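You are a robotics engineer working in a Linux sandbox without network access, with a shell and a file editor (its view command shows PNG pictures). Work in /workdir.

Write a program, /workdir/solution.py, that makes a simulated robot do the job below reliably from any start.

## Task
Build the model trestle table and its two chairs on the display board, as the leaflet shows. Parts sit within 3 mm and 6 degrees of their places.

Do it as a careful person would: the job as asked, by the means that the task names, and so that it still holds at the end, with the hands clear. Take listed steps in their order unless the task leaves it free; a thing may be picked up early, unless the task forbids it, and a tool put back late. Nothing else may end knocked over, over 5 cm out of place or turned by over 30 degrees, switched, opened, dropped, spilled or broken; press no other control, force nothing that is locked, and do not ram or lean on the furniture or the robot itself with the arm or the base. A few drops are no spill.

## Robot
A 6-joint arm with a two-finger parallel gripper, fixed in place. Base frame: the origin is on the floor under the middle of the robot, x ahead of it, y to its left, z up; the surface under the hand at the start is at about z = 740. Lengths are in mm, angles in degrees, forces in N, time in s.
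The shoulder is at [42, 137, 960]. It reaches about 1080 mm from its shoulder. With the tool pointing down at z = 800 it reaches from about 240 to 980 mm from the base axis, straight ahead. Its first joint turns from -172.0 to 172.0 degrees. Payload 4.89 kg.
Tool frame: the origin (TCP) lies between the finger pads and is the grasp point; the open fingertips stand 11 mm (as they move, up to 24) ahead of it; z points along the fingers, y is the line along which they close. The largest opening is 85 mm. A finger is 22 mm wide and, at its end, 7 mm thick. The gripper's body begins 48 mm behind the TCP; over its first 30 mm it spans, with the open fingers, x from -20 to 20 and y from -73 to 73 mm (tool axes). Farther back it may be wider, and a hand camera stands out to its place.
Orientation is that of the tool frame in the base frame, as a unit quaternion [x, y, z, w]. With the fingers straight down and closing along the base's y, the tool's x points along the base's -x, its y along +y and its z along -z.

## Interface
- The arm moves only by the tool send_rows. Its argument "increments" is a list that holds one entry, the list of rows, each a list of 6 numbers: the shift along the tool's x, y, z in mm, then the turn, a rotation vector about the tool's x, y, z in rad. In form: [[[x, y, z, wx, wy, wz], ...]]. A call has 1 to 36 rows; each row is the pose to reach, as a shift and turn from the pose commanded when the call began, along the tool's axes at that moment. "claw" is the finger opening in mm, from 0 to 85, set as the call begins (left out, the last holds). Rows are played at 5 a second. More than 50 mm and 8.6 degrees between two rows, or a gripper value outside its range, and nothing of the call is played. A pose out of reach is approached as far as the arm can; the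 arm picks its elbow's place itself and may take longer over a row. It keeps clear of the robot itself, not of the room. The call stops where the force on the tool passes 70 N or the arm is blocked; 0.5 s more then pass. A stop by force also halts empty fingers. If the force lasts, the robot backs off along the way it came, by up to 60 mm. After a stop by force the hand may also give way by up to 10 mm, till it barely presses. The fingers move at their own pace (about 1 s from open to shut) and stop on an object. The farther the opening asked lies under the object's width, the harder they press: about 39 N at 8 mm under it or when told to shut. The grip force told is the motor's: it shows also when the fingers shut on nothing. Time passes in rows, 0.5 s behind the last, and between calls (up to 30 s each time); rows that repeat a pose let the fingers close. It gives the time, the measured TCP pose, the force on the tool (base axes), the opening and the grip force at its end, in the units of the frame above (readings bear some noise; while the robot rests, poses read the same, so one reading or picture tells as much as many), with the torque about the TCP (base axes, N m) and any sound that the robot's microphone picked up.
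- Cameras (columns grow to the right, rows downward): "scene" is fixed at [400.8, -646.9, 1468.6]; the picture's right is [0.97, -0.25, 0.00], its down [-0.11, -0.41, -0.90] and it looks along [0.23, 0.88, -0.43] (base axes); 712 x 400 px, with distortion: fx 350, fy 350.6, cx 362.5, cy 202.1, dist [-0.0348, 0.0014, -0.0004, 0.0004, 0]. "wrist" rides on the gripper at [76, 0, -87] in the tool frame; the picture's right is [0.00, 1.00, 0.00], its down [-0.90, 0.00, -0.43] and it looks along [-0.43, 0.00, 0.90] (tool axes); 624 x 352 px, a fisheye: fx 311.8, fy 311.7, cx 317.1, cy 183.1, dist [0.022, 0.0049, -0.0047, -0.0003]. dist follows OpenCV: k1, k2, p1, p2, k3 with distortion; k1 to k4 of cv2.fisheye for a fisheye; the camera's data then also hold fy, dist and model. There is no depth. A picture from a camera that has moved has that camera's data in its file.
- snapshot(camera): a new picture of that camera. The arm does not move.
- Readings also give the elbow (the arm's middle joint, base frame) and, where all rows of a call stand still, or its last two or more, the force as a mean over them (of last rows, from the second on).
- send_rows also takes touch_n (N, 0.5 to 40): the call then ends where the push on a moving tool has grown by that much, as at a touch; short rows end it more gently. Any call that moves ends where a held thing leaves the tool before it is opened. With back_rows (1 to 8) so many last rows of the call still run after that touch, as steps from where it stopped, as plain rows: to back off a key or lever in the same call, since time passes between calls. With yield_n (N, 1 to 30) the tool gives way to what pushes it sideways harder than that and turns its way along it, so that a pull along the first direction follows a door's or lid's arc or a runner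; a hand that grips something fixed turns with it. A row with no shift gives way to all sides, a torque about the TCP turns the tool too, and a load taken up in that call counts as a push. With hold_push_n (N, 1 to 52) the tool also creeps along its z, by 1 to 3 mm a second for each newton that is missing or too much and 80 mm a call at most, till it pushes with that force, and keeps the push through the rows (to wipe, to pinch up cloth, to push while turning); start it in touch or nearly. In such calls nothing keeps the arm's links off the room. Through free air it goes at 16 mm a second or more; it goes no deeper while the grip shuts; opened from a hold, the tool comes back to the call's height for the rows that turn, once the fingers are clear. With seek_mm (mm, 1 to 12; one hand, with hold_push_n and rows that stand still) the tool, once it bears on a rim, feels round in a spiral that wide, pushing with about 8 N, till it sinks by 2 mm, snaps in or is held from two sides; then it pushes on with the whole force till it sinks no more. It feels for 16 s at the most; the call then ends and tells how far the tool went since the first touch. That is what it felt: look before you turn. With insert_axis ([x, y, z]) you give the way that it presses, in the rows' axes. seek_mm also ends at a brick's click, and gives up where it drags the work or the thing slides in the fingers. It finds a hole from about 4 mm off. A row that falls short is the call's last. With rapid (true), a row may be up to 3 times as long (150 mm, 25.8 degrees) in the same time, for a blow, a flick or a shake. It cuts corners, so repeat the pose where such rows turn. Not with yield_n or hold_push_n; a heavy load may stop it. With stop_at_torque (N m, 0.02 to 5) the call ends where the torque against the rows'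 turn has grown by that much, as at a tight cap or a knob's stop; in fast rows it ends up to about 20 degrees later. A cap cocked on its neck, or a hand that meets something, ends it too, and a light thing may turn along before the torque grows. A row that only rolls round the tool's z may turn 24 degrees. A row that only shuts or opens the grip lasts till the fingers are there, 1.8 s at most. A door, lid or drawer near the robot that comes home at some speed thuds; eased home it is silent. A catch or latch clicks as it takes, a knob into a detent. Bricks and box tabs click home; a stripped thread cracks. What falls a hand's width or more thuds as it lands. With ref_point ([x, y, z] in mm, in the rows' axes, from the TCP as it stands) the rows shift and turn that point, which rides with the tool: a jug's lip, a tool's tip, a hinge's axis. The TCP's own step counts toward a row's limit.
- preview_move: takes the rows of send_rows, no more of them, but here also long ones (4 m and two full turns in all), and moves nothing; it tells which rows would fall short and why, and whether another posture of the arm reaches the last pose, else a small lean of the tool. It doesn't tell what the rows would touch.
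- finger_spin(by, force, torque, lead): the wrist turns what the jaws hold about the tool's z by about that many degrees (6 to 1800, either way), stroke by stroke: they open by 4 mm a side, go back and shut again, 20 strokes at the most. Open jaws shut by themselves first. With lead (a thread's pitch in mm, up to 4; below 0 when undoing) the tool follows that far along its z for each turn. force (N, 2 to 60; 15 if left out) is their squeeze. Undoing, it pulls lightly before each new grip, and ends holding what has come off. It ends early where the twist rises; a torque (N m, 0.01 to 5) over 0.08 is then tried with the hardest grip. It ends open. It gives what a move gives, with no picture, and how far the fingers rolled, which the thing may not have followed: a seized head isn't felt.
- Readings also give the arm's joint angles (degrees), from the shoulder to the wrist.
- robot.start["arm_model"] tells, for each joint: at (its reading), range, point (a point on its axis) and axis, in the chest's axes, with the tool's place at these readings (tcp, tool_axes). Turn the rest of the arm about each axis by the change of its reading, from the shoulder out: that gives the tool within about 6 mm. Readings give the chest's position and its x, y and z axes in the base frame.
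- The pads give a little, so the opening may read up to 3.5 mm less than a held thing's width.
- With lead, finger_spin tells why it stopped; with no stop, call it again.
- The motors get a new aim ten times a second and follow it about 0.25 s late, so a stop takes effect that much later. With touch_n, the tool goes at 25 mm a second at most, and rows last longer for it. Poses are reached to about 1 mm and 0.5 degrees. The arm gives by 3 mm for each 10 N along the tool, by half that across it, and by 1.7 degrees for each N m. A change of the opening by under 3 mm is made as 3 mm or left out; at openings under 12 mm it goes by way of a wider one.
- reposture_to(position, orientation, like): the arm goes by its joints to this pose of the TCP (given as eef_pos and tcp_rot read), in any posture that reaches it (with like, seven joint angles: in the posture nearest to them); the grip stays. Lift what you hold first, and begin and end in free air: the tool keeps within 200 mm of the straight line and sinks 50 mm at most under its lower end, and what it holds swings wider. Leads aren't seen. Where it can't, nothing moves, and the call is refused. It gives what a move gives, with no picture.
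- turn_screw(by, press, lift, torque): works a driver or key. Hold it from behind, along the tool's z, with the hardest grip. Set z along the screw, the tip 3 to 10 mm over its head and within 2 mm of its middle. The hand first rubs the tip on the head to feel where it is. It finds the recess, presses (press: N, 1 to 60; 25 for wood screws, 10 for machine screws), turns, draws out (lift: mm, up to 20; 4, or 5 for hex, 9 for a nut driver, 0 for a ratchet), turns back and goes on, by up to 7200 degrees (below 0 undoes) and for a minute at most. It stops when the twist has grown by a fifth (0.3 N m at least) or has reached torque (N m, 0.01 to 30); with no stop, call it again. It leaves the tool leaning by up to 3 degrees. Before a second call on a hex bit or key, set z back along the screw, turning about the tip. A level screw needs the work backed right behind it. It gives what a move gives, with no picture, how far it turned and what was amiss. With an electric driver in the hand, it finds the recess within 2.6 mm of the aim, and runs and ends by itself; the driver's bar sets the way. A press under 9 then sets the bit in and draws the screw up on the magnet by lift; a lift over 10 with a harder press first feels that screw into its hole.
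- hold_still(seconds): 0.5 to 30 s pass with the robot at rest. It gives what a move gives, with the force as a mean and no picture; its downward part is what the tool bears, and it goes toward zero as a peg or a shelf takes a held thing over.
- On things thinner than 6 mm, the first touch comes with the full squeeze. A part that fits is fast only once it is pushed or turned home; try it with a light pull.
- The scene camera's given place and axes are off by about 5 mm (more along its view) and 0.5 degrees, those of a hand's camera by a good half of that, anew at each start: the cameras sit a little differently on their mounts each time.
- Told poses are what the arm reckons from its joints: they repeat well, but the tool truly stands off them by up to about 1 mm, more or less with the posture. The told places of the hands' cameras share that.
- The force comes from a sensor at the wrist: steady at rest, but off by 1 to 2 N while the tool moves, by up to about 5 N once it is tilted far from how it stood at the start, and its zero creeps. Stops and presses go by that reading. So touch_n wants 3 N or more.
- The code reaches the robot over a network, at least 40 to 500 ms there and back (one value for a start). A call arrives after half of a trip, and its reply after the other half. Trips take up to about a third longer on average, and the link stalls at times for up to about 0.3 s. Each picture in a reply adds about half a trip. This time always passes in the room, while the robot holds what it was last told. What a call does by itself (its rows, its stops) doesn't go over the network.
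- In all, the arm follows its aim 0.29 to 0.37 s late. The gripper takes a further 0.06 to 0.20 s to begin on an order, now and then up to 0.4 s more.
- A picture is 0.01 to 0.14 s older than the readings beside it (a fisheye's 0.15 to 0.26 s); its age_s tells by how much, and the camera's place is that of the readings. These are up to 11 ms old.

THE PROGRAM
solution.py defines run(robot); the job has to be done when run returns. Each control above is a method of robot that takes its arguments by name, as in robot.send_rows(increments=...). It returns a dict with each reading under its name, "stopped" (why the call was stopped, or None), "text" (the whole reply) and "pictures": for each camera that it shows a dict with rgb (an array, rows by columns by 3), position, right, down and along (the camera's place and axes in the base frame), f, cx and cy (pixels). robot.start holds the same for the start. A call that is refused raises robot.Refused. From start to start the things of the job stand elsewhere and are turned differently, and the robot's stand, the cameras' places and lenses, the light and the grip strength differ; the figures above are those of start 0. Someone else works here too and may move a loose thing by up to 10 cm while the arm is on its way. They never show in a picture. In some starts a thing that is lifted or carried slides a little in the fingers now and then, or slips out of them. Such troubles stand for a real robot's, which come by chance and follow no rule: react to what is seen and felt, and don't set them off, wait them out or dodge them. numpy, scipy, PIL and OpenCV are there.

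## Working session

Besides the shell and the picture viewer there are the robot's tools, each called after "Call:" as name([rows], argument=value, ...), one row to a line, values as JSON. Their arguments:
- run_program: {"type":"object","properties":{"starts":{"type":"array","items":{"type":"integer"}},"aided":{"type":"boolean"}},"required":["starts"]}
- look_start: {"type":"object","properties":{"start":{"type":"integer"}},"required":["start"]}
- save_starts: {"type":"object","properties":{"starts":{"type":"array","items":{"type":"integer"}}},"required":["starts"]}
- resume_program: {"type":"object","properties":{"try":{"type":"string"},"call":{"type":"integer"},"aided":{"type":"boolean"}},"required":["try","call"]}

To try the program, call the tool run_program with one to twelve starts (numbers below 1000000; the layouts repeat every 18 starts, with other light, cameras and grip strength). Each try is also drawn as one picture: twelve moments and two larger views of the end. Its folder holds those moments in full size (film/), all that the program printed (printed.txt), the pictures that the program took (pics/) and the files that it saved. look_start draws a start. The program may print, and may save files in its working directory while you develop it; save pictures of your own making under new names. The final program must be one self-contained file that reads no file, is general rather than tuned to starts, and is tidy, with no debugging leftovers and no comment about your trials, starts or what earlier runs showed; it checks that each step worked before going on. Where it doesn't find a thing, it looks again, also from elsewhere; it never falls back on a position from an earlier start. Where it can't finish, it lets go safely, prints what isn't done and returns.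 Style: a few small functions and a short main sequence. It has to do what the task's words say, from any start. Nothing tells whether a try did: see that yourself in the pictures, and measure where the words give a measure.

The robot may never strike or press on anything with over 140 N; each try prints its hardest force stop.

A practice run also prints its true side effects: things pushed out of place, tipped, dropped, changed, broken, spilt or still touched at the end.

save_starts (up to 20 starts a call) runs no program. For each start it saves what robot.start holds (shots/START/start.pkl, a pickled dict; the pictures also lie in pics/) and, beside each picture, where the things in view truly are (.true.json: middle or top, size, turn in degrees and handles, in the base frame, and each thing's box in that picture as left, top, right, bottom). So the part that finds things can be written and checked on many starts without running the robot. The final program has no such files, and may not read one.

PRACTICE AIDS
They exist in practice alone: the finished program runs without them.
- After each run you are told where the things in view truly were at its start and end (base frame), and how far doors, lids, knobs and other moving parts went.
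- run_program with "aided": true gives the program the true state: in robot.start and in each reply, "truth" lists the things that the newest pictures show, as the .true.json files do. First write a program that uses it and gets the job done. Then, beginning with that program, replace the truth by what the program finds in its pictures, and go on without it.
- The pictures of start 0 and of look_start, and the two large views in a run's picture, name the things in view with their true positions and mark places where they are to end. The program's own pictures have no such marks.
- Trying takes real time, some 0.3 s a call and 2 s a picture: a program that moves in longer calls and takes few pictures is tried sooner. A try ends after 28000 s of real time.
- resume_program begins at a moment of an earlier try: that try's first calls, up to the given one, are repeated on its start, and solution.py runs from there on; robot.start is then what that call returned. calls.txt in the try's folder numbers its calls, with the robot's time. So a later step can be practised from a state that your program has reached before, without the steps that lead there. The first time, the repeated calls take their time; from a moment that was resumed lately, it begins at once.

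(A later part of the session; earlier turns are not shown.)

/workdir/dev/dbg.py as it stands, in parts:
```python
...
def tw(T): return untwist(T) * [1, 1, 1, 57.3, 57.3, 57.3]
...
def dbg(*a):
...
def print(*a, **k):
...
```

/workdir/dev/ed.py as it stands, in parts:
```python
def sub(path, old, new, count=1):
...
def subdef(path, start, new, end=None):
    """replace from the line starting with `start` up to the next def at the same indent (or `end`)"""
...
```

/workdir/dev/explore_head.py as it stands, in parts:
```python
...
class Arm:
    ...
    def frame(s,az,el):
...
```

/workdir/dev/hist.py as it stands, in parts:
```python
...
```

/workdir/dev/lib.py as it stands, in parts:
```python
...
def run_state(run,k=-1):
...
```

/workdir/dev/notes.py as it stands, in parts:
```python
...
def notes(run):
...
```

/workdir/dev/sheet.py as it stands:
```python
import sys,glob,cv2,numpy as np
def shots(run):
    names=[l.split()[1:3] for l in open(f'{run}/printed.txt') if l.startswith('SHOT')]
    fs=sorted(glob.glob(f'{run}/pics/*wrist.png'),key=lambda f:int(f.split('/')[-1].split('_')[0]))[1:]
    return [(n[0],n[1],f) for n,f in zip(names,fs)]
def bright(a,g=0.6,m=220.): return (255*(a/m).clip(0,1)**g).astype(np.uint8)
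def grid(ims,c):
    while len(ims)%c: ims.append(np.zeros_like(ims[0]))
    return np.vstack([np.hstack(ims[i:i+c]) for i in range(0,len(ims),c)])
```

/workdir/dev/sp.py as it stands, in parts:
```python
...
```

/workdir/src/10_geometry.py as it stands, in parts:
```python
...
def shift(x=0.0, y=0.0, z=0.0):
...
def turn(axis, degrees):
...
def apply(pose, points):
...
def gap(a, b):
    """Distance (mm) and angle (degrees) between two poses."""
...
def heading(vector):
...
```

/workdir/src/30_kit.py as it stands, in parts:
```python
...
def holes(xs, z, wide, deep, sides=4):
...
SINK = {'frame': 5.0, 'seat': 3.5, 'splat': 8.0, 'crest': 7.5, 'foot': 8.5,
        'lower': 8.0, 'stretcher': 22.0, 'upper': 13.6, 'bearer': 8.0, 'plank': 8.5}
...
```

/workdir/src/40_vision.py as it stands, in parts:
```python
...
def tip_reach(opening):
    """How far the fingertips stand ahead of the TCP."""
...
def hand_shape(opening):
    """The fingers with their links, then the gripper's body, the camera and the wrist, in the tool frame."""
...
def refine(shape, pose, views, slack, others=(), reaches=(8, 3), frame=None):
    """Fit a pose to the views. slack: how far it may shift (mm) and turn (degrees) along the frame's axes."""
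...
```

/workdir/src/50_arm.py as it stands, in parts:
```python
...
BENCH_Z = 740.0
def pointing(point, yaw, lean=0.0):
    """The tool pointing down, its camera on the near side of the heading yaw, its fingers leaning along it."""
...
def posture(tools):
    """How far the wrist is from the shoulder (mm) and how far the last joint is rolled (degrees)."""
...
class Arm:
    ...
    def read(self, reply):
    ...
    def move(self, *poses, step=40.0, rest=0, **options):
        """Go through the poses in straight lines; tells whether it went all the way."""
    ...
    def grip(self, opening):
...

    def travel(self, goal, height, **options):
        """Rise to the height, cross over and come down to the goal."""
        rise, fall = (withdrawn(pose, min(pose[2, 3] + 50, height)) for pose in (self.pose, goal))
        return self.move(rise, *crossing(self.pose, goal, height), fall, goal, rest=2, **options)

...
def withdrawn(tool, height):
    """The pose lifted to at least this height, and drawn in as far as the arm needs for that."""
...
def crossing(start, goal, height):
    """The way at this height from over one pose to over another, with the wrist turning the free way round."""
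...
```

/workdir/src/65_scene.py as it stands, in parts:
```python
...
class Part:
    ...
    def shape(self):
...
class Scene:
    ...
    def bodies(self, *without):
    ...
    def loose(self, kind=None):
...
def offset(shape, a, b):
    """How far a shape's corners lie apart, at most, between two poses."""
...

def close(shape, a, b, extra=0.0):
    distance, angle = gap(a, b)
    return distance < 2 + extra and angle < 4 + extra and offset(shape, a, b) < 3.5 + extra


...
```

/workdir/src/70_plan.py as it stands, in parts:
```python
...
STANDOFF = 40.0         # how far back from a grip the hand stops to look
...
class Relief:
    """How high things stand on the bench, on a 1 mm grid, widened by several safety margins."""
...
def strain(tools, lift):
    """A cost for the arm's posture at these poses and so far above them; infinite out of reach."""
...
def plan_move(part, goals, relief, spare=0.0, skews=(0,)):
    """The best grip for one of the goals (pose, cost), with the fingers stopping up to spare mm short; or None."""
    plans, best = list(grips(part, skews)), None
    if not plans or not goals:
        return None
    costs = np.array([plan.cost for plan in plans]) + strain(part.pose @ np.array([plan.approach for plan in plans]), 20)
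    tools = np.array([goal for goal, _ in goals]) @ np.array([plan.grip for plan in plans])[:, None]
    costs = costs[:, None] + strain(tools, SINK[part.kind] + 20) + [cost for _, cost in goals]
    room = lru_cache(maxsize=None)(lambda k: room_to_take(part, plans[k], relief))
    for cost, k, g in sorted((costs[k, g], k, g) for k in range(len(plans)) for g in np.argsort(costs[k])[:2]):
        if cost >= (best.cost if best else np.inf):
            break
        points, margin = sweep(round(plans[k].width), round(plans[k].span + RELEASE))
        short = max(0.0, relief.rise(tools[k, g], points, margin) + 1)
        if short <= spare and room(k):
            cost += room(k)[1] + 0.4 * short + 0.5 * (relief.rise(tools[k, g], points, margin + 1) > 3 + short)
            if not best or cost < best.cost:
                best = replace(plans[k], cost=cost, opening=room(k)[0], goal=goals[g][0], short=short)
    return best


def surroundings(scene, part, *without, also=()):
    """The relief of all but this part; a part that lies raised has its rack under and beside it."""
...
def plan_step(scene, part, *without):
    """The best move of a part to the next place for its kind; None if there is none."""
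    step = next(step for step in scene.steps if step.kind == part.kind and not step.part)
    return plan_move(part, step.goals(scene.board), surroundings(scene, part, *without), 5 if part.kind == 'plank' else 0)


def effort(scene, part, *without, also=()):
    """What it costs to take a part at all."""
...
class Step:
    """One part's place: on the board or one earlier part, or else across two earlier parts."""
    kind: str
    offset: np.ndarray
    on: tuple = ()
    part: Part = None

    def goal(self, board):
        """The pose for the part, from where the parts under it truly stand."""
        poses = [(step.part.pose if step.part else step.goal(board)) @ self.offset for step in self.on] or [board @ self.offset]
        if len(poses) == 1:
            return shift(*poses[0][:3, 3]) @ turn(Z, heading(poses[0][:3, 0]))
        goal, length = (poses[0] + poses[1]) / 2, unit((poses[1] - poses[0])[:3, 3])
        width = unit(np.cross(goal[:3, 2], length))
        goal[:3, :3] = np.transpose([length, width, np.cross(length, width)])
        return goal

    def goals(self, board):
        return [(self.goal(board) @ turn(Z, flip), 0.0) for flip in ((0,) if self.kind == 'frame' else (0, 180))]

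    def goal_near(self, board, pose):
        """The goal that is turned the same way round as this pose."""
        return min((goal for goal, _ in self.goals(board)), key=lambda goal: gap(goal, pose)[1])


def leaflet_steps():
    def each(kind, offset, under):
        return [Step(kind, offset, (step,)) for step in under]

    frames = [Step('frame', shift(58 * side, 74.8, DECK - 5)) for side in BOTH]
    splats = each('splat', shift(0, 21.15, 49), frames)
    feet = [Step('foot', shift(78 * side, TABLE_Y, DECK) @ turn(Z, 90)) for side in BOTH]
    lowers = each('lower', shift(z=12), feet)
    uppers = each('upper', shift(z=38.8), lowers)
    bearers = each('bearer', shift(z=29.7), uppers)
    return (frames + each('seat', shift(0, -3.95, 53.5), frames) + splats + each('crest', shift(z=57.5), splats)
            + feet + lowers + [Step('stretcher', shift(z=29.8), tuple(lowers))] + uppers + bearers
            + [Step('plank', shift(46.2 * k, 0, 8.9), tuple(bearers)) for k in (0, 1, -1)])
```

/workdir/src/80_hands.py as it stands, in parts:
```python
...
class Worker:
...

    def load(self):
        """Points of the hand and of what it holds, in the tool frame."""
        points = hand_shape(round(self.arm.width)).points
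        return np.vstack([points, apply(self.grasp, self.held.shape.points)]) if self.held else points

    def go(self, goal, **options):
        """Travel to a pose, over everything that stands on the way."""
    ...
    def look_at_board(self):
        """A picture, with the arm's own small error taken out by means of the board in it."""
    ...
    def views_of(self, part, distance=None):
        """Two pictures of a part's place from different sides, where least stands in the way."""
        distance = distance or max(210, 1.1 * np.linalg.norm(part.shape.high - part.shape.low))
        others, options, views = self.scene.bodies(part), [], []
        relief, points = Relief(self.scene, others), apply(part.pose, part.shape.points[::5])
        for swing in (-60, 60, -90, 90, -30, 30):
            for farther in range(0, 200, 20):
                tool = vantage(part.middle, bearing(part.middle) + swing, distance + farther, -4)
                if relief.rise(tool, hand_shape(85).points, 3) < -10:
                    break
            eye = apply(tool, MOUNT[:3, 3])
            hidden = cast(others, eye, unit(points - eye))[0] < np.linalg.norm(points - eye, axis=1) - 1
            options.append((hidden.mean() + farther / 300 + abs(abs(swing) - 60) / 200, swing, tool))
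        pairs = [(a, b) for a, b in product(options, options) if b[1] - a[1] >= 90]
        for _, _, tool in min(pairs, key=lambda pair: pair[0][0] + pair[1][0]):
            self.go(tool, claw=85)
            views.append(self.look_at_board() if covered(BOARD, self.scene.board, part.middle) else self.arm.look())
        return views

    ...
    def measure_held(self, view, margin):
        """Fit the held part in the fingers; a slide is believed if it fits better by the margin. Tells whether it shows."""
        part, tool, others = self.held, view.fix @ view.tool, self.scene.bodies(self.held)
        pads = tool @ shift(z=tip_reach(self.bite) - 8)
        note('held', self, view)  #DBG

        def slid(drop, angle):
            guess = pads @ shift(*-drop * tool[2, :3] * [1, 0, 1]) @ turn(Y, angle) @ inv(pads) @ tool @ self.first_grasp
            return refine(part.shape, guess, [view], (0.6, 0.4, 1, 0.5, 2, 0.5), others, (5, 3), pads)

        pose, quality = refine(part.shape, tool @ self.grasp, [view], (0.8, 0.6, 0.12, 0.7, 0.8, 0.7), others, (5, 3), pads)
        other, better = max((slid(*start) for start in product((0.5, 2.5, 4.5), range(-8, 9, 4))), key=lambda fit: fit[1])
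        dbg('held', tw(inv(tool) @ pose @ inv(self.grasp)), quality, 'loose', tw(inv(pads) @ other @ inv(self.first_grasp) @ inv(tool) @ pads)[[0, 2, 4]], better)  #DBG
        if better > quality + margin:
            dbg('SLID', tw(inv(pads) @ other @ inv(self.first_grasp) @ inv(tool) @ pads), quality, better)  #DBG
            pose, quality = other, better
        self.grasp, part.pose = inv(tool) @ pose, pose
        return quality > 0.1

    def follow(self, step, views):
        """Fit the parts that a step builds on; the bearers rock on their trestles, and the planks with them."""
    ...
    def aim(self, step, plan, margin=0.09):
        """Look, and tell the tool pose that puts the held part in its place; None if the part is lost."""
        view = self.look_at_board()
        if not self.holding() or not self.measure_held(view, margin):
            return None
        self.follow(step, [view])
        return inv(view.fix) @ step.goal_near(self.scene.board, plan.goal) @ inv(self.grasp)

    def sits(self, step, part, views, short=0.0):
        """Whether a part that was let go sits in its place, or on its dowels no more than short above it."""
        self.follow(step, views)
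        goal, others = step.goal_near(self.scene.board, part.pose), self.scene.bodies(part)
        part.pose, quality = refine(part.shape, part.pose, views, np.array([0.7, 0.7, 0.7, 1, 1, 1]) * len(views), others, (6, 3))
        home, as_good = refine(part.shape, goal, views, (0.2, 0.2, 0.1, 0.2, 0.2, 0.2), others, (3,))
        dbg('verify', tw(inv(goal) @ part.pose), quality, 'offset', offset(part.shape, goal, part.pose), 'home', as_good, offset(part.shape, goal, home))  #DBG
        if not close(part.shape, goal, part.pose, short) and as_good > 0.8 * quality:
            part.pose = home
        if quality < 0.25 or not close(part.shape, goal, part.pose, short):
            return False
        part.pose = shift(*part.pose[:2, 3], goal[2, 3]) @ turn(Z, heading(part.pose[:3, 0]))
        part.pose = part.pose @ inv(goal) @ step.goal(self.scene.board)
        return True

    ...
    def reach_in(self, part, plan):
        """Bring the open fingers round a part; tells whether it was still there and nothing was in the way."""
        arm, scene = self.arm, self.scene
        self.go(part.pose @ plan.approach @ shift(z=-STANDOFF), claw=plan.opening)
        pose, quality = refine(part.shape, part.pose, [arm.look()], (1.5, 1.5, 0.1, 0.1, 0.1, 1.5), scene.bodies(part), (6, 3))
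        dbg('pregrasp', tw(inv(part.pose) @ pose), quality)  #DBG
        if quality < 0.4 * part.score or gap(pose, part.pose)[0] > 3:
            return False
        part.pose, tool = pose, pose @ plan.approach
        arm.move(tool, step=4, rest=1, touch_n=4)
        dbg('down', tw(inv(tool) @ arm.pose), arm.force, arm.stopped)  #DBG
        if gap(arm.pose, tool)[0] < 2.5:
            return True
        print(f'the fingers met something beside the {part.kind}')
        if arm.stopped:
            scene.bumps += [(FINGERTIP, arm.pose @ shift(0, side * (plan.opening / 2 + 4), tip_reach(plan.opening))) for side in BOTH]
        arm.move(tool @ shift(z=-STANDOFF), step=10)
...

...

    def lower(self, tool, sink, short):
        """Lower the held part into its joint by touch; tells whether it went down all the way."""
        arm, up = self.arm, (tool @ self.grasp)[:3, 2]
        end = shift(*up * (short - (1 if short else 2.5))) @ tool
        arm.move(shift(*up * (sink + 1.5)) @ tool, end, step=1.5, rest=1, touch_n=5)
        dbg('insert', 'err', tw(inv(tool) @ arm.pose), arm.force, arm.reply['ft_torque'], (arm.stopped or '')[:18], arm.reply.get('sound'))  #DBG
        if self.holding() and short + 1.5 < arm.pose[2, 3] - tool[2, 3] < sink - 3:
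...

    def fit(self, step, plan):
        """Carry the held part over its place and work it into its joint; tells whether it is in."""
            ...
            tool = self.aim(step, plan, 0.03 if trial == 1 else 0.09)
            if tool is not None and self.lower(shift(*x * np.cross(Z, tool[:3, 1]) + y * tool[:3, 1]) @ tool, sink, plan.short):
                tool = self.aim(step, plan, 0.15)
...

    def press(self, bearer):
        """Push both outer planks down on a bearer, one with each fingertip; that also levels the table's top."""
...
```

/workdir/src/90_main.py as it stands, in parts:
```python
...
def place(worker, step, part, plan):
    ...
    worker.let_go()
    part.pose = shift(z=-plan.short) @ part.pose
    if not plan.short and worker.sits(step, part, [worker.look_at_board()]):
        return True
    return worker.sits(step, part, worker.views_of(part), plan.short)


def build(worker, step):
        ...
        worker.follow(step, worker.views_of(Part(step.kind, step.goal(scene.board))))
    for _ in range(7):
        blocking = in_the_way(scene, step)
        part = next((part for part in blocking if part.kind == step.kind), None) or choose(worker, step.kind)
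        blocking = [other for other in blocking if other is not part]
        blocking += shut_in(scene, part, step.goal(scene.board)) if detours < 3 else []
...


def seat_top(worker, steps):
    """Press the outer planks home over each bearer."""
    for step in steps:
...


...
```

```bash
cd /workdir && awk '/=== step 17/,0' runs/018_start25/log.txt | grep -E "plan |insert|harder|verify|SLID|pressed|>>>|===|inspect" | cut -c1-135 | sed 's/stopped in row/row/' | head -42; python dev/hist.py 018_start25 plank | tail -5; echo; awk '/=== step 17/,0' runs/018_start35/log.txt | grep -E "plan |insert|harder|verify|SLID|pressed|>>>|===|inspect|aside" | cut -c1-135 | head -14
```

```text
[388] === step 17 cpu 86
[396] inspect plank [ 0.31  0.89 -1.57  0.47 -0.34 -0.24] 0.6 z 12.0 tilt 0.0
[396] plan plank [  0.     0.    23.74   0.   180.01   0.  ] 44.4 58.4 2.0 0.0
[403] SLID [-0.13  0.2   4.27 -0.06  0.01 -0.09] 0.2 0.78
[406] insert err [-0.25  0.47  0.27  0.06  0.11  0.1 ] [-0.6  0.9  0.5] [-0.1, -0.12, 0.05] row 13: None
[410] verify [ 0.27  0.4  -0.57 -0.15  0.04 -0.02] 0.84 offset 0.85 home 0.78 0.44
[410] === step 18 cpu 90
[418] inspect plank [-0.24  0.17  0.69  0.66 -0.23  0.16] 0.54 z 12.0 tilt 0.0
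[418] plan plank [  0.     0.    27.74   0.   180.01   0.  ] 44.4 58.4 6.2 4.29
[428] insert err [ 0.08 -0.14 -3.65  0.14  0.08  0.11] [-0.4  0.2 -0.3] [0.0, -0.08, 0.02]  None
[435] verify [ 0.25 -0.21 -0.44  2.33  0.34 -0.08] 0.72 offset 2.27 home 0.69 0.4
[435] === step 19 cpu 95
[443] inspect plank [-0.21  0.21  0.73 -1.   -0.15  0.04] 0.61 z 12.0 tilt 0.0
[443] plan plank [  0.     0.    27.74   0.   180.01   0.  ] 44.4 58.4 6.49 4.57
[453] insert err [ 0.04 -0.35 -4.48 -0.05  0.04  0.16] [-2.  -0.9  1.2] [-0.17, -0.11, -0.01]  None
[460] verify [ 0.08 -1.21 -3.65  1.9  -0.13  0.01] 0.89 offset 4.94 home 0.24 0.33
[460] === step 20 cpu 99
[462] pressed [-0.4  -0.47 -0.66 -0.36  0.03 -0.22] 85.2 row 18:
[465] pressed [ 0.09 -0.06 -0.77 -0.13  0.3  -0.14] 85.2 row 17:
[470] verify [ 0.55 -0.28  0.94  0.06  0.02  0.15] 0.77 offset 1.16 home 0.67 0.09
[474] verify [ 0.42 -0.73  1.5  -0.18  0.    0.14] 0.78 offset 1.79 home 0.61 0.15
[478] verify [-0.42  0.51 -0.01  0.8   0.03  0.09] 0.66 offset 0.7 home 0.61 0.21
[482] verify [-0.32  0.93 -0.4   1.59  0.21  0.37] 0.72 offset 1.32 home 0.62 0.34
[486] verify [-0.11  1.9  -0.52  0.13 -0.02  0.32] 0.82 offset 2.68 home 0.77 0.1
[490] verify [ 0.18  1.6  -0.68  0.75 -0.05  0.37] 0.8 offset 2.6 home 0.66 0.34
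[494] verify [-0.14  2.02 -0.4   0.1  -0.13  0.49] 0.88 offset 3.16 home 0.53 0.57
[494] >>> a plank is not in its place
[494] === step 19 cpu 104
[502] inspect plank [-0.01 -0.09 -0.24 -0.25  0.03 -0.01] 0.88 z 102.78 tilt 0.2
[527] inspect plank [0.04 0.04 0.19 0.02 0.06 0.03] 0.88 z 102.98 tilt 0.15
[527] >>> no way was found to move the plank aside
[531] inspect plank [-0.14  0.   -0.31  0.08 -0.2  -0.02] 0.88 z 102.67 tilt 0.27
[556] inspect plank [ 0.15 -0.01  0.21 -0.04  0.18  0.03] 0.88 z 102.88 tilt 0.13
[556] >>> no way was found to move the plank aside
[560] inspect plank [ 0.01  0.02 -0.01 -0.02 -0.01  0.01] 0.88 z 102.86 tilt 0.15
[585] inspect plank [-0.04 -0.04  0.06  0.06 -0.02 -0.  ] 0.88 z 102.92 tilt 0.13
[585] >>> no way was found to move the plank aside
[589] inspect plank [-0.06  0.03 -0.01  0.03 -0.06 -0.02] 0.88 z 102.91 tilt 0.18
[614] inspect plank [-0.01 -0.01  0.01  0.11  0.01  0.02] 0.88 z 102.92 tilt 0.19
[614] >>> no way was found to move the plank aside
[618] inspect plank [ 0.05 -0.   -0.06 -0.39  0.02 -0.03] 0.89 z 102.86 tilt 0.33
[643] inspect plank [-0.    0.   -0.    0.15 -0.01 -0.  ] 0.89 z 102.86 tilt 0.21

[456] === step 17 cpu 100
[464] inspect plank [ 0.74  0.94  1.35 -0.85  0.25  0.35] 0.4 z 12.0 tilt 0.0
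[464] plan plank [  0.     0.    23.74 180.01  -0.     0.  ] 44.4 58.4 2.27 0.0
[471] SLID [-0.03  0.02  1.96 -0.01  0.13  0.38] 0.43 0.68
[474] insert err [ 0.14  0.03  0.51 -0.01  0.19  0.23] [-1.3 -0.1  4.4] [-0.1, 0.09, 0.0]  None
[478] verify [ 0.35 -0.22 -2.21 -0.39 -0.11 -0.05] 0.68 offset 2.65 home 0.61 0.16
[478] === step 18 cpu 104
[486] inspect plank [ 0.58 -0.19 -0.   -1.77  0.18  0.06] 0.51 z 12.0 tilt 0.0
[486] plan plank [  0.     0.    27.74 180.01  -0.     0.  ] 44.4 58.4 6.37 4.2
[496] insert err [-0.36  1.26 -5.02  0.05  0.   -0.06] [1.1 1.8 4.3] [-0.04, -0.12, 0.0]  None
[503] verify [-1.63  1.49  5.9  -3.98  0.39 -0.1 ] 0.76 offset 8.8 home 0.42 0.12
[507] inspect plank [-0.19  0.07  0.34 -0.63 -0.19  0.06] 0.76 z 106.93 tilt 2.15
[532] inspect plank [ 0.44  0.18  0.12  0.39  0.24 -0.03] 0.75 z 107.04 tilt 1.79
[532] >>> no way was found to move the plank aside
```

```bash
cd /workdir && grep -B5 -A12 "has slipped" runs/018_start29/log.txt | grep -Ev "\] (fix|under|settle)" | cut -c1-150;  grep -B5 -A4 "has slipped" runs/018_start31/log.txt | cut -c1-150; grep -h SOUND runs/018_*/log.txt | head; python dev/sp.py 018_start29 504 506 508 510;cp /tmp/o.png /tmp/o1.png; python dev/sp.py 018_start31 143 145; python -c "
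import cv2,numpy as np
cv2.imwrite('/tmp/o.png',np.vstack([cv2.imread('/tmp/o1.png'),cv2.imread('/tmp/o.png')]))"
```

```text
[497] insert err [-0.05  0.13 -9.94  0.14 -0.12  0.19] [-0.2  1.   0.3] [-0.12, 0.0, 0.03] stopped in row 4:  None
[499] set down [ 324.13  -67.2  -105.73    0.35   -0.36  168.53]  lost
[501] >>> the plank has slipped from the fingers
[509] inspect plank [-0.18 -0.08  0.8  -0.34 -0.14  0.03] 0.61 z 12.0 tilt 0.0
[509] plan plank [  0.     0.    27.74   0.   180.01   0.  ] 44.4 58.4 6.68 4.12
[511] pregrasp [-0.94 -0.1  -0.02  0.    0.03  0.03] 0.65
[512] down [-0.25  0.07 -0.59 -0.05 -0.13 -0.14] [0.2 0.9 0.1] None
[513] grip 44.4 34.6 0.0 [0.1 1.5 5.1]
[513] >>> the plank was not gripped as planned
[519] inspect plank [ 0.75 -1.26  0.02 -0.05  0.02  0.03] 0.62 z 12.0 tilt 0.0
[519] plan plank [  0.     0.    27.74   0.   180.01   0.  ] 44.4 58.4 6.75 4.12
[143] plan splat [   0.      0.     51.03  127.29 -127.29    0.  ] 51.8 65.8 1.49 0.0
[145] pregrasp [-0.12  0.05  0.01  0.   -0.01  0.07] 0.31
[146] down [-0.49 -0.47  0.5   0.25 -0.02  0.21] [-0.2  0.9  0.9] None
[147] grip 51.8 52.1 24.9 [-0.2  0.9  1.2]
[149] set down [  -4.54  145.37 -100.32    0.06    0.17   -2.37] stopped in row 8: the held thing left the tool; the commande lost
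[151] >>> the splat has slipped from the fingers
[153] fix [-0.05  0.32  0.06 -0.02  0.   -0.02] 0.66
[155] fix [ 0.06 -0.19 -0.15 -0.    0.02  0.06] 0.66
[218] >>> stopped: no splat was found
[219] >>> not built in: splat, crest, crest, foot, foot, lower, lower, stretcher, upper, upper, bearer, bearer, plank, plank, plank
```

View /tmp/o.png

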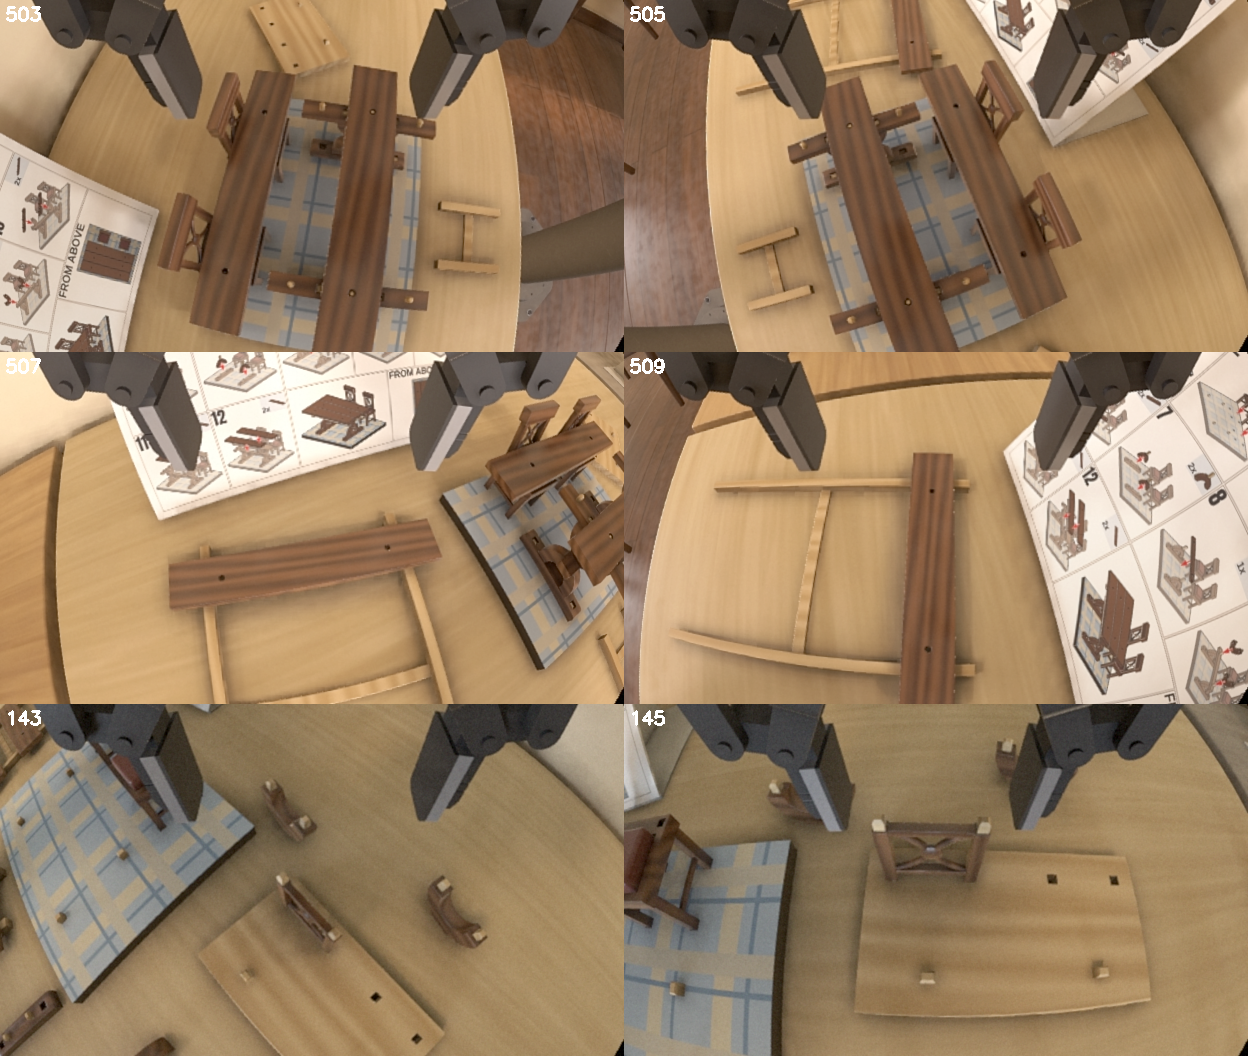

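```bash
cd /workdir && grep -E "^\[(48[5-9]|49[0-9])\]" runs/018_start29/log.txt | cut -c1-150; sed -n '497,500p' runs/018_start29/calls.txt; python dev/sp.py 018_start29 494 496; cp /tmp/o.png /tmp/o1.png; python dev/sp.py 018_start31 153 155; python -c "
import cv2,numpy as np
cv2.imwrite('/tmp/o.png',np.vstack([cv2.imread('/tmp/o1.png'),cv2.imread('/tmp/o.png')]))"; python - <<'E'
import pickle
d=pickle.load(open('/workdir/runs/018_start31/notes.pkl','rb'))
print([t for t in d['truth'][153] if t['name']=='chair splat'])
E
```

```text
[487] settle 1.79 0.42 10.21
[487] inspect plank [-0.27 -0.1   0.84  0.76 -0.09  0.  ] 0.56 z 12.0 tilt 0.0
[487] plan plank [  0.     0.    27.74   0.   180.01   0.  ] 44.4 58.4 6.24 4.19
[489] pregrasp [-0.72  0.43 -0.01 -0.    0.02  0.04] 0.59
[490] down [ 0.39  0.05  0.23  0.25 -0.28 -0.13] [0.3 0.9 0.3] None
[491] grip 44.4 44.5 40.6 [0.8 0.7 1.5]
[494] fix [-0.05 -0.08  0.36 -0.   -0.    0.03] 0.66
[494] held [-0.07 -0.18  0.    0.04 -0.18 -0.22] 0.63 loose [-0.05  0.37 -0.13] 0.64
[494] under bearer [-0.22 -0.12  0.01  0.   -0.34  0.16] 0.73 tilt 0.74
[494] under bearer [-0. -0.  0.  0. -0.  0.] 0.0 tilt 0.11
[496] fix [-0.19 -0.02 -0.11 -0.   -0.    0.01] 0.64
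[496] held [-0.13  0.01  0.   -0.   -0.05  0.01] 0.67 loose [-0.07  0.29 -0.23] 0.67
[496] under bearer [-0.   -0.    0.09 -0.    0.26 -0.  ] 0.72 tilt 0.48
[496] under bearer [-0. -0.  0.  0. -0.  0.] 0.0 tilt 0.11
[497] insert err [-0.05  0.13 -9.94  0.14 -0.12  0.19] [-0.2  1.   0.3] [-0.12, 0.0, 0.03] stopped in row 4:  None
[499] fix [-0.09  0.48  0.17 -0.02  0.   -0.04] 0.14
[499] set down [ 324.13  -67.2  -105.73    0.35   -0.36  168.53]  lost
497 1220.0 s send_rows
498 1221.8 s send_rows
499 1222.2 s snapshot
500 1224.3 s send_rows
[{'name': 'chair splat', 'centre': [710.0, 441.0, 765.0], 'size': [52.0, 7.0, 65.0], 'yaw': -36.0, 'tilt': 59, 'foot_top_z': [738.0, 791.0]}, {'name': 'chair splat', 'centre': [534.0, 588.0, 830.0], 'size': [52.0, 7.0, 65.0], 'yaw': -45.0, 'tilt': 0, 'foot_top_z': [798.0, 863.0]}]
```

View /tmp/o.png

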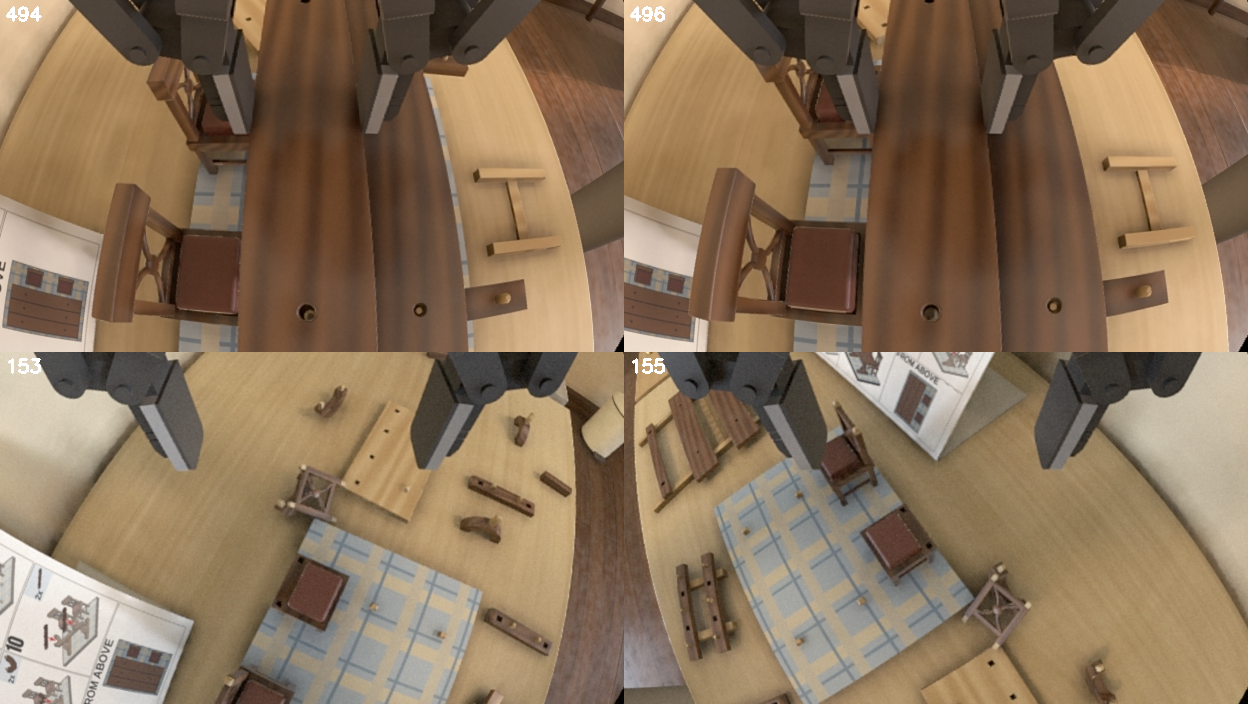

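```bash
cd /workdir && python - <<'E'
import sys; sys.path.insert(0,'dev')
from ed import *
# P1: clearance with the opening asked for; corners are reached
subdef('80_hands.py','def load(','''    def load(self, opening):
        """Points of the hand and of what it holds, in the tool frame."""
        points = hand_shape(round(opening)).points
        return np.vstack([points, apply(self.grasp, self.held.shape.points)]) if self.held else points
''')
subdef('80_hands.py','def go(','''    def go(self, goal, opening=None):
        """Travel to a pose, over everything that stands on the way; the fingers take the opening up there."""
        relief = Relief(self.scene, self.scene.bodies(self.held))
        points = np.vstack([self.load(self.arm.width), self.load(opening or self.arm.width)])
        hang = max(pose[2, 3] - apply(pose, points)[:, 2].min() for pose in (self.arm.pose, goal))
        for height in BENCH_Z + hang + np.arange(50, 330, 10):
            if all(relief.rise(pose, points, 3) < -12 for pose in crossing(self.arm.pose, goal, height)):
                break
        return self.arm.travel(goal, height, opening)
''')
subdef('50_arm.py','def travel(','''    def travel(self, goal, height, opening=None):
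        """Rise to the height, cross over and come down to the goal."""
        rise, fall = (withdrawn(pose, min(pose[2, 3] + 50, height)) for pose in (self.pose, goal))
        way = crossing(self.pose, goal, height)
        if opening and abs(opening - self.width) > 3:
            return self.move(rise, way[0]) and self.move(*way, way[-1], fall, goal, rest=2, claw=float(opening))
        return self.move(rise, way[0], *way, way[-1], fall, goal, rest=2)
''')
for f in ('80_hands.py','60_board.py'):
    s=open('src/'+f).read().replace(', claw=85)',', 85)').replace(', claw=plan.opening)',', plan.opening)'); open('src/'+f,'w').write(s)

# canted entry for the outer planks
sub('70_plan.py',"""    on: tuple = ()
    part: Part = None
""","""    on: tuple = ()
    cant: float = 0.0       # it goes in rolled by so much, which lifts the inner finger off its neighbour
    part: Part = None
""")
subdef('70_plan.py','def goals(','''    def goals(self, board, cant):
        """The goal each way round that fits, rolled by cant."""
        return [self.goal(board) @ turn(X, cant) @ turn(Z, flip) for flip in ((0,) if self.kind == 'frame' else (0, 180))]
''')
subdef('70_plan.py','def goal_near(','''    def goal_near(self, board, pose, cant=0.0):
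        """The goal that is turned the same way round as this pose."""
        return min(self.goals(board, cant), key=lambda goal: gap(goal, pose)[1])
''')
sub('70_plan.py',"""    return plan_move(part, step.goals(scene.board), surroundings(scene, part, *without), 5 if part.kind == 'plank' else 0)""",
"""    goals = [(goal, 0) for goal in step.goals(scene.board, step.cant)]
    return plan_move(part, goals, surroundings(scene, part, *without), 5 if step.cant else 0)""")
sub('70_plan.py',"tuple(bearers)) for k in (0, 1, -1)])","tuple(bearers), -8 * k) for k in (0, 1, -1)])")
sub('70_plan.py',"0.4 * short","0.15 * short")
sub('80_hands.py',"step.goal_near(self.scene.board, plan.goal) @ inv(self.grasp)","step.goal_near(self.scene.board, plan.goal, step.cant) @ inv(self.grasp)")
sub('80_hands.py',"product((0.5, 2.5, 4.5), range(-8, 9, 4))","product((0.5, 2.5, 4.5, 7), range(-8, 9, 4))")
sub('80_hands.py',"""    def lower(self, tool, sink, short):
        \"\"\"Lower the held part into its joint by touch; tells whether it went down all the way.\"\"\"
        arm, up = self.arm, (tool @ self.grasp)[:3, 2]
""","""    def lower(self, step, tool, short):
        \"\"\"Lower the held part into its joint by touch; tells whether it went down all the way.\"\"\"
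        arm, sink, up = self.arm, SINK[step.kind], step.goal(self.scene.board)[:3, 2]
""")
sub('80_hands.py',"self.lower(shift(*x * np.cross(Z, tool[:3, 1]) + y * tool[:3, 1]) @ tool, sink, plan.short)","self.lower(step, shift(*x * np.cross(Z, tool[:3, 1]) + y * tool[:3, 1]) @ tool, plan.short)")
s=open('src/80_hands.py').read().replace("(arm.stopped or '')[:18]","(arm.stopped or '')[11:40]"); open('src/80_hands.py','w').write(s)
subdef('80_hands.py','def sits(','''    def sits(self, step, part, views, proud=0.0):
        """Whether a part that was let go sits in its place, or in its joint no more than proud above it."""
        self.follow(step, views)
        goal, others = step.goal_near(self.scene.board, part.pose), self.scene.bodies(part)
        slack = np.array([0.7, 0.7, 0.7, 1, 1, 1]) * len(views)
        part.pose, quality = max((refine(part.shape, guess, views, slack, others, (6, 3)) for guess in (part.pose, goal)),
                                 key=lambda fit: fit[1])
        home, as_good = refine(part.shape, goal, views, (0.2, 0.2, 0.1, 0.2, 0.2, 0.2), others, (3,))
        dbg('verify', tw(inv(goal) @ part.pose), quality, 'offset', offset(part.shape, goal, part.pose), 'home', as_good, offset(part.shape, goal, home))  #DBG
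        if not close(part.shape, goal, part.pose, proud) and as_good > 0.85 * quality:
            part.pose = home
        if quality < 0.25 or not close(part.shape, goal, part.pose, proud):
            return False
        part.pose = shift(*part.pose[:2, 3], goal[2, 3]) @ turn(Z, heading(part.pose[:3, 0]))
        part.pose = part.pose @ inv(goal) @ step.goal(self.scene.board)
        return True
''')
subdef('65_scene.py','def close(','''def close(shape, goal, pose, proud):
    """Whether a pose is as good as the goal, if it may stand so much higher or lower."""
    pose = shift(z=np.clip(goal[2, 3] - pose[2, 3], -proud, proud)) @ pose
    distance, angle = gap(goal, pose)
    return distance < 2.6 and angle < 4.5 + 1.3 * proud and offset(shape, goal, pose) < 4 + proud / 2
''')
sub('90_main.py',"""    part.pose = shift(z=-plan.short) @ part.pose
    if not plan.short and worker.sits(step, part, [worker.look_at_board()]):
        return True
    return worker.sits(step, part, worker.views_of(part), plan.short)""","""    if not step.cant and worker.sits(step, part, [worker.look_at_board()]):
        return True
    return worker.sits(step, part, worker.views_of(part), 5 if step.cant else 0)""")

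# squaring the chair backs
open('src/80_hands.py','a').write('''
    def square(self, part, thick):
        """Close the fingers loosely round the top of a chair's back, which tips it upright if it leans in its holes."""
        point, yaw = apply(part.pose, [0, 0, 57.5 if part.kind == 'splat' else 16.3]), heading(part.pose[:3, 0])
        tools = [pointing(point, yaw + turned) @ shift(z=8 - tip_reach(thick)) for turned in (0, 180)]
        tool = min(tools, key=lambda pose: strain(pose, 20))
        self.go(shift(z=25) @ tool, thick + 28)
        if self.arm.move(tool, step=4, rest=1, touch_n=4):
            self.arm.grip(thick + 4)
            dbg('squared', tw(inv(tool) @ self.arm.pose), self.arm.width, self.arm.force)  #DBG
            self.arm.grip(thick + 14)
        self.arm.move(withdrawn(tool, tool[2, 3] + STANDOFF), step=10)
''')
sub('90_main.py',"""    for _ in range(7):
        blocking""","""    for _ in range(7):
        if step.kind == 'crest':
            worker.square(step.on[0].part, 4.5)
        blocking""")
subdef('90_main.py','def seat_top(','''def firm_up(worker, steps):
    """Press the outer planks home over each bearer, and set the chairs' backs upright."""
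    for step in steps[::-1]:
        if step.kind in ('bearer', 'crest'):
            step.part.pose = step.goal(worker.scene.board)
        if step.kind == 'bearer':
            worker.press(step.part)
        if step.kind == 'crest':
            worker.square(step.part, 10.3)
''')
sub('90_main.py',"seat_top(worker, steps)\n            review","firm_up(worker, steps)\n            review")
E
grep -n "claw" src/*.py | cut -c1-140; cat > /tmp/f.py <<'E'
import sys; sys.path.insert(0,'/workdir/dev')
from lib import *
for run,k in (('018_start26',17),('018_start26',18),('018_start26',19),('018_start22',18),('018_start22',19),('018_start35',18)):
    sc,steps,cam=run_state(run,k)
    st=steps[k]
    for p in sc.loose('plank'):
        pl=plan_step(sc,p)
        print(run,k,pl and (tw(pl.grip),round(pl.cost,1),round(pl.short,1),tw(inv(sc.board)@pl.goal)))
sc,steps,cam=run_state('018_start35',18)
p=sc.loose('plank')[0]
for h in (4,6,8.2):
    p.pose=steps[18].goal(sc.board)@shift(z=h); pl=plan_step(sc,p); print(h,pl and (tw(pl.grip),pl.cost,pl.short), effort(sc,p))
for st in steps:
    if st.kind=='crest': print([float(strain(pointing(st.part.pose[:3,3]+30*Z,heading(st.part.pose[:3,0])+t),20)) for t in (0,180)])
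sc,steps,cam=run_state('018_start22',18)
for st in steps:
    if st.kind=='crest': print([(float(strain(t,20)),posture(t)) for a in (0,180) for t in [pointing(st.part.pose[:3,3]+30*Z,heading(st.part.pose[:3,0])+a)]])
E
python /tmp/f.py
```

```text
src/50_arm.py:65:        self.nudge([0, 0, 0], claw=float(opening))
src/50_arm.py:72:            return self.move(rise, way[0]) and self.move(*way, way[-1], fall, goal, rest=2, claw=float(opening))
018_start26 17 (array([  0.  ,   0.  ,  22.74, 180.01,  -0.  ,   0.  ]), np.float64(2.0), 0.0, array([  -0.49,  -32.23,  103.2 ,   -0.01,   -0.08, -179.6 ]))
018_start26 17 (array([  3.53,   0.  ,  24.45, 179.33,  -0.  , -15.69]), np.float64(4.3), 0.0, array([  -0.49,  -32.23,  103.2 ,   -0.01,   -0.08, -179.6 ]))
018_start26 17 (array([  0.  ,   0.  ,  23.74, 180.01,  -0.  ,   0.  ]), np.float64(2.2), 0.0, array([  -0.49,  -32.23,  103.2 ,   -0.01,   -0.08, -179.6 ]))
018_start26 18 (array([  3.7 ,   0.  ,  25.44, 179.33,  -0.  , -15.69]), np.float64(5.6), np.float64(4.6), array([  -0.29,   13.62,  103.44,    0.03,  -12.08, -179.17]))
018_start26 18 (array([  0.  ,   0.  ,  23.74, 180.01,  -0.  ,   0.  ]), np.float64(3.3), np.float64(4.7), array([  -0.29,   13.62,  103.44,    0.03,  -12.08, -179.17]))
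018_start26 19 (array([  3.7 ,   0.  ,  25.44, 179.33,  -0.  , -15.69]), np.float64(5.5), np.float64(4.6), array([  -0.48,  -76.27,  105.78,   -0.17,    7.55, -179.41]))
018_start22 18 (array([ 105.76,    0.  ,   25.94,   -0.  , -165.01,   -0.  ]), np.float64(12.0), np.float64(3.9), array([ -0.96,  13.38, 103.64,  -7.47,  -0.28,   0.04]))
018_start22 18 (array([  5.76,   0.  ,  25.94, 178.47,  -0.  , -23.5 ]), np.float64(5.9), np.float64(4.3), array([ -0.96,  13.38, 103.64,  -7.47,  -0.28,   0.04]))
018_start22 19 (array([  70.12,    0.  ,   26.15,   -0.  , -155.01,   -0.  ]), np.float64(12.8), np.float64(4.9), array([  -0.56,  -76.55,  105.66,   -0.03,    7.85, -179.68]))
018_start35 18 (array([  0.  ,   0.  ,  23.74, 180.01,  -0.  ,   0.  ]), np.float64(3.4), np.float64(4.7), array([   0.29,   14.39,  103.54,    0.26,  -11.9 , -179.31]))
018_start35 18 (array([  0.  ,   0.  ,  23.74, 180.01,  -0.  ,   0.  ]), np.float64(4.0), np.float64(4.7), array([   0.29,   14.39,  103.54,    0.26,  -11.9 , -179.31]))
4 None inf
6 (array([  0.  ,   0.  ,  26.74,   0.  , 180.01,   0.  ]), np.float64(4.459832547341799), np.float64(1.6823024966034552)) 3.8316217010916858
8.2 (array([  0.  ,   0.  ,  24.74,   0.  , 180.01,   0.  ]), np.float64(3.503167613378259), np.float64(3.6647430226599624)) 2.5776092122079475
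[0.47639594555336556, 0.48219269968148465]
[0.3928981508379467, 0.5742600850633494]
[(1.1369243975189949, (np.float64(801.7082969426089), np.float64(107.96298921988483))), (0.754280797483653, (np.float64(801.7082969426089), np.float64(-72.03701078011515)))]
[(0.5918295188286199, (np.float64(757.493230285368), np.float64(100.00959388080564))), (0.3786074006576121, (np.float64(757.493230285368), np.float64(-79.99040611919435)))]
```

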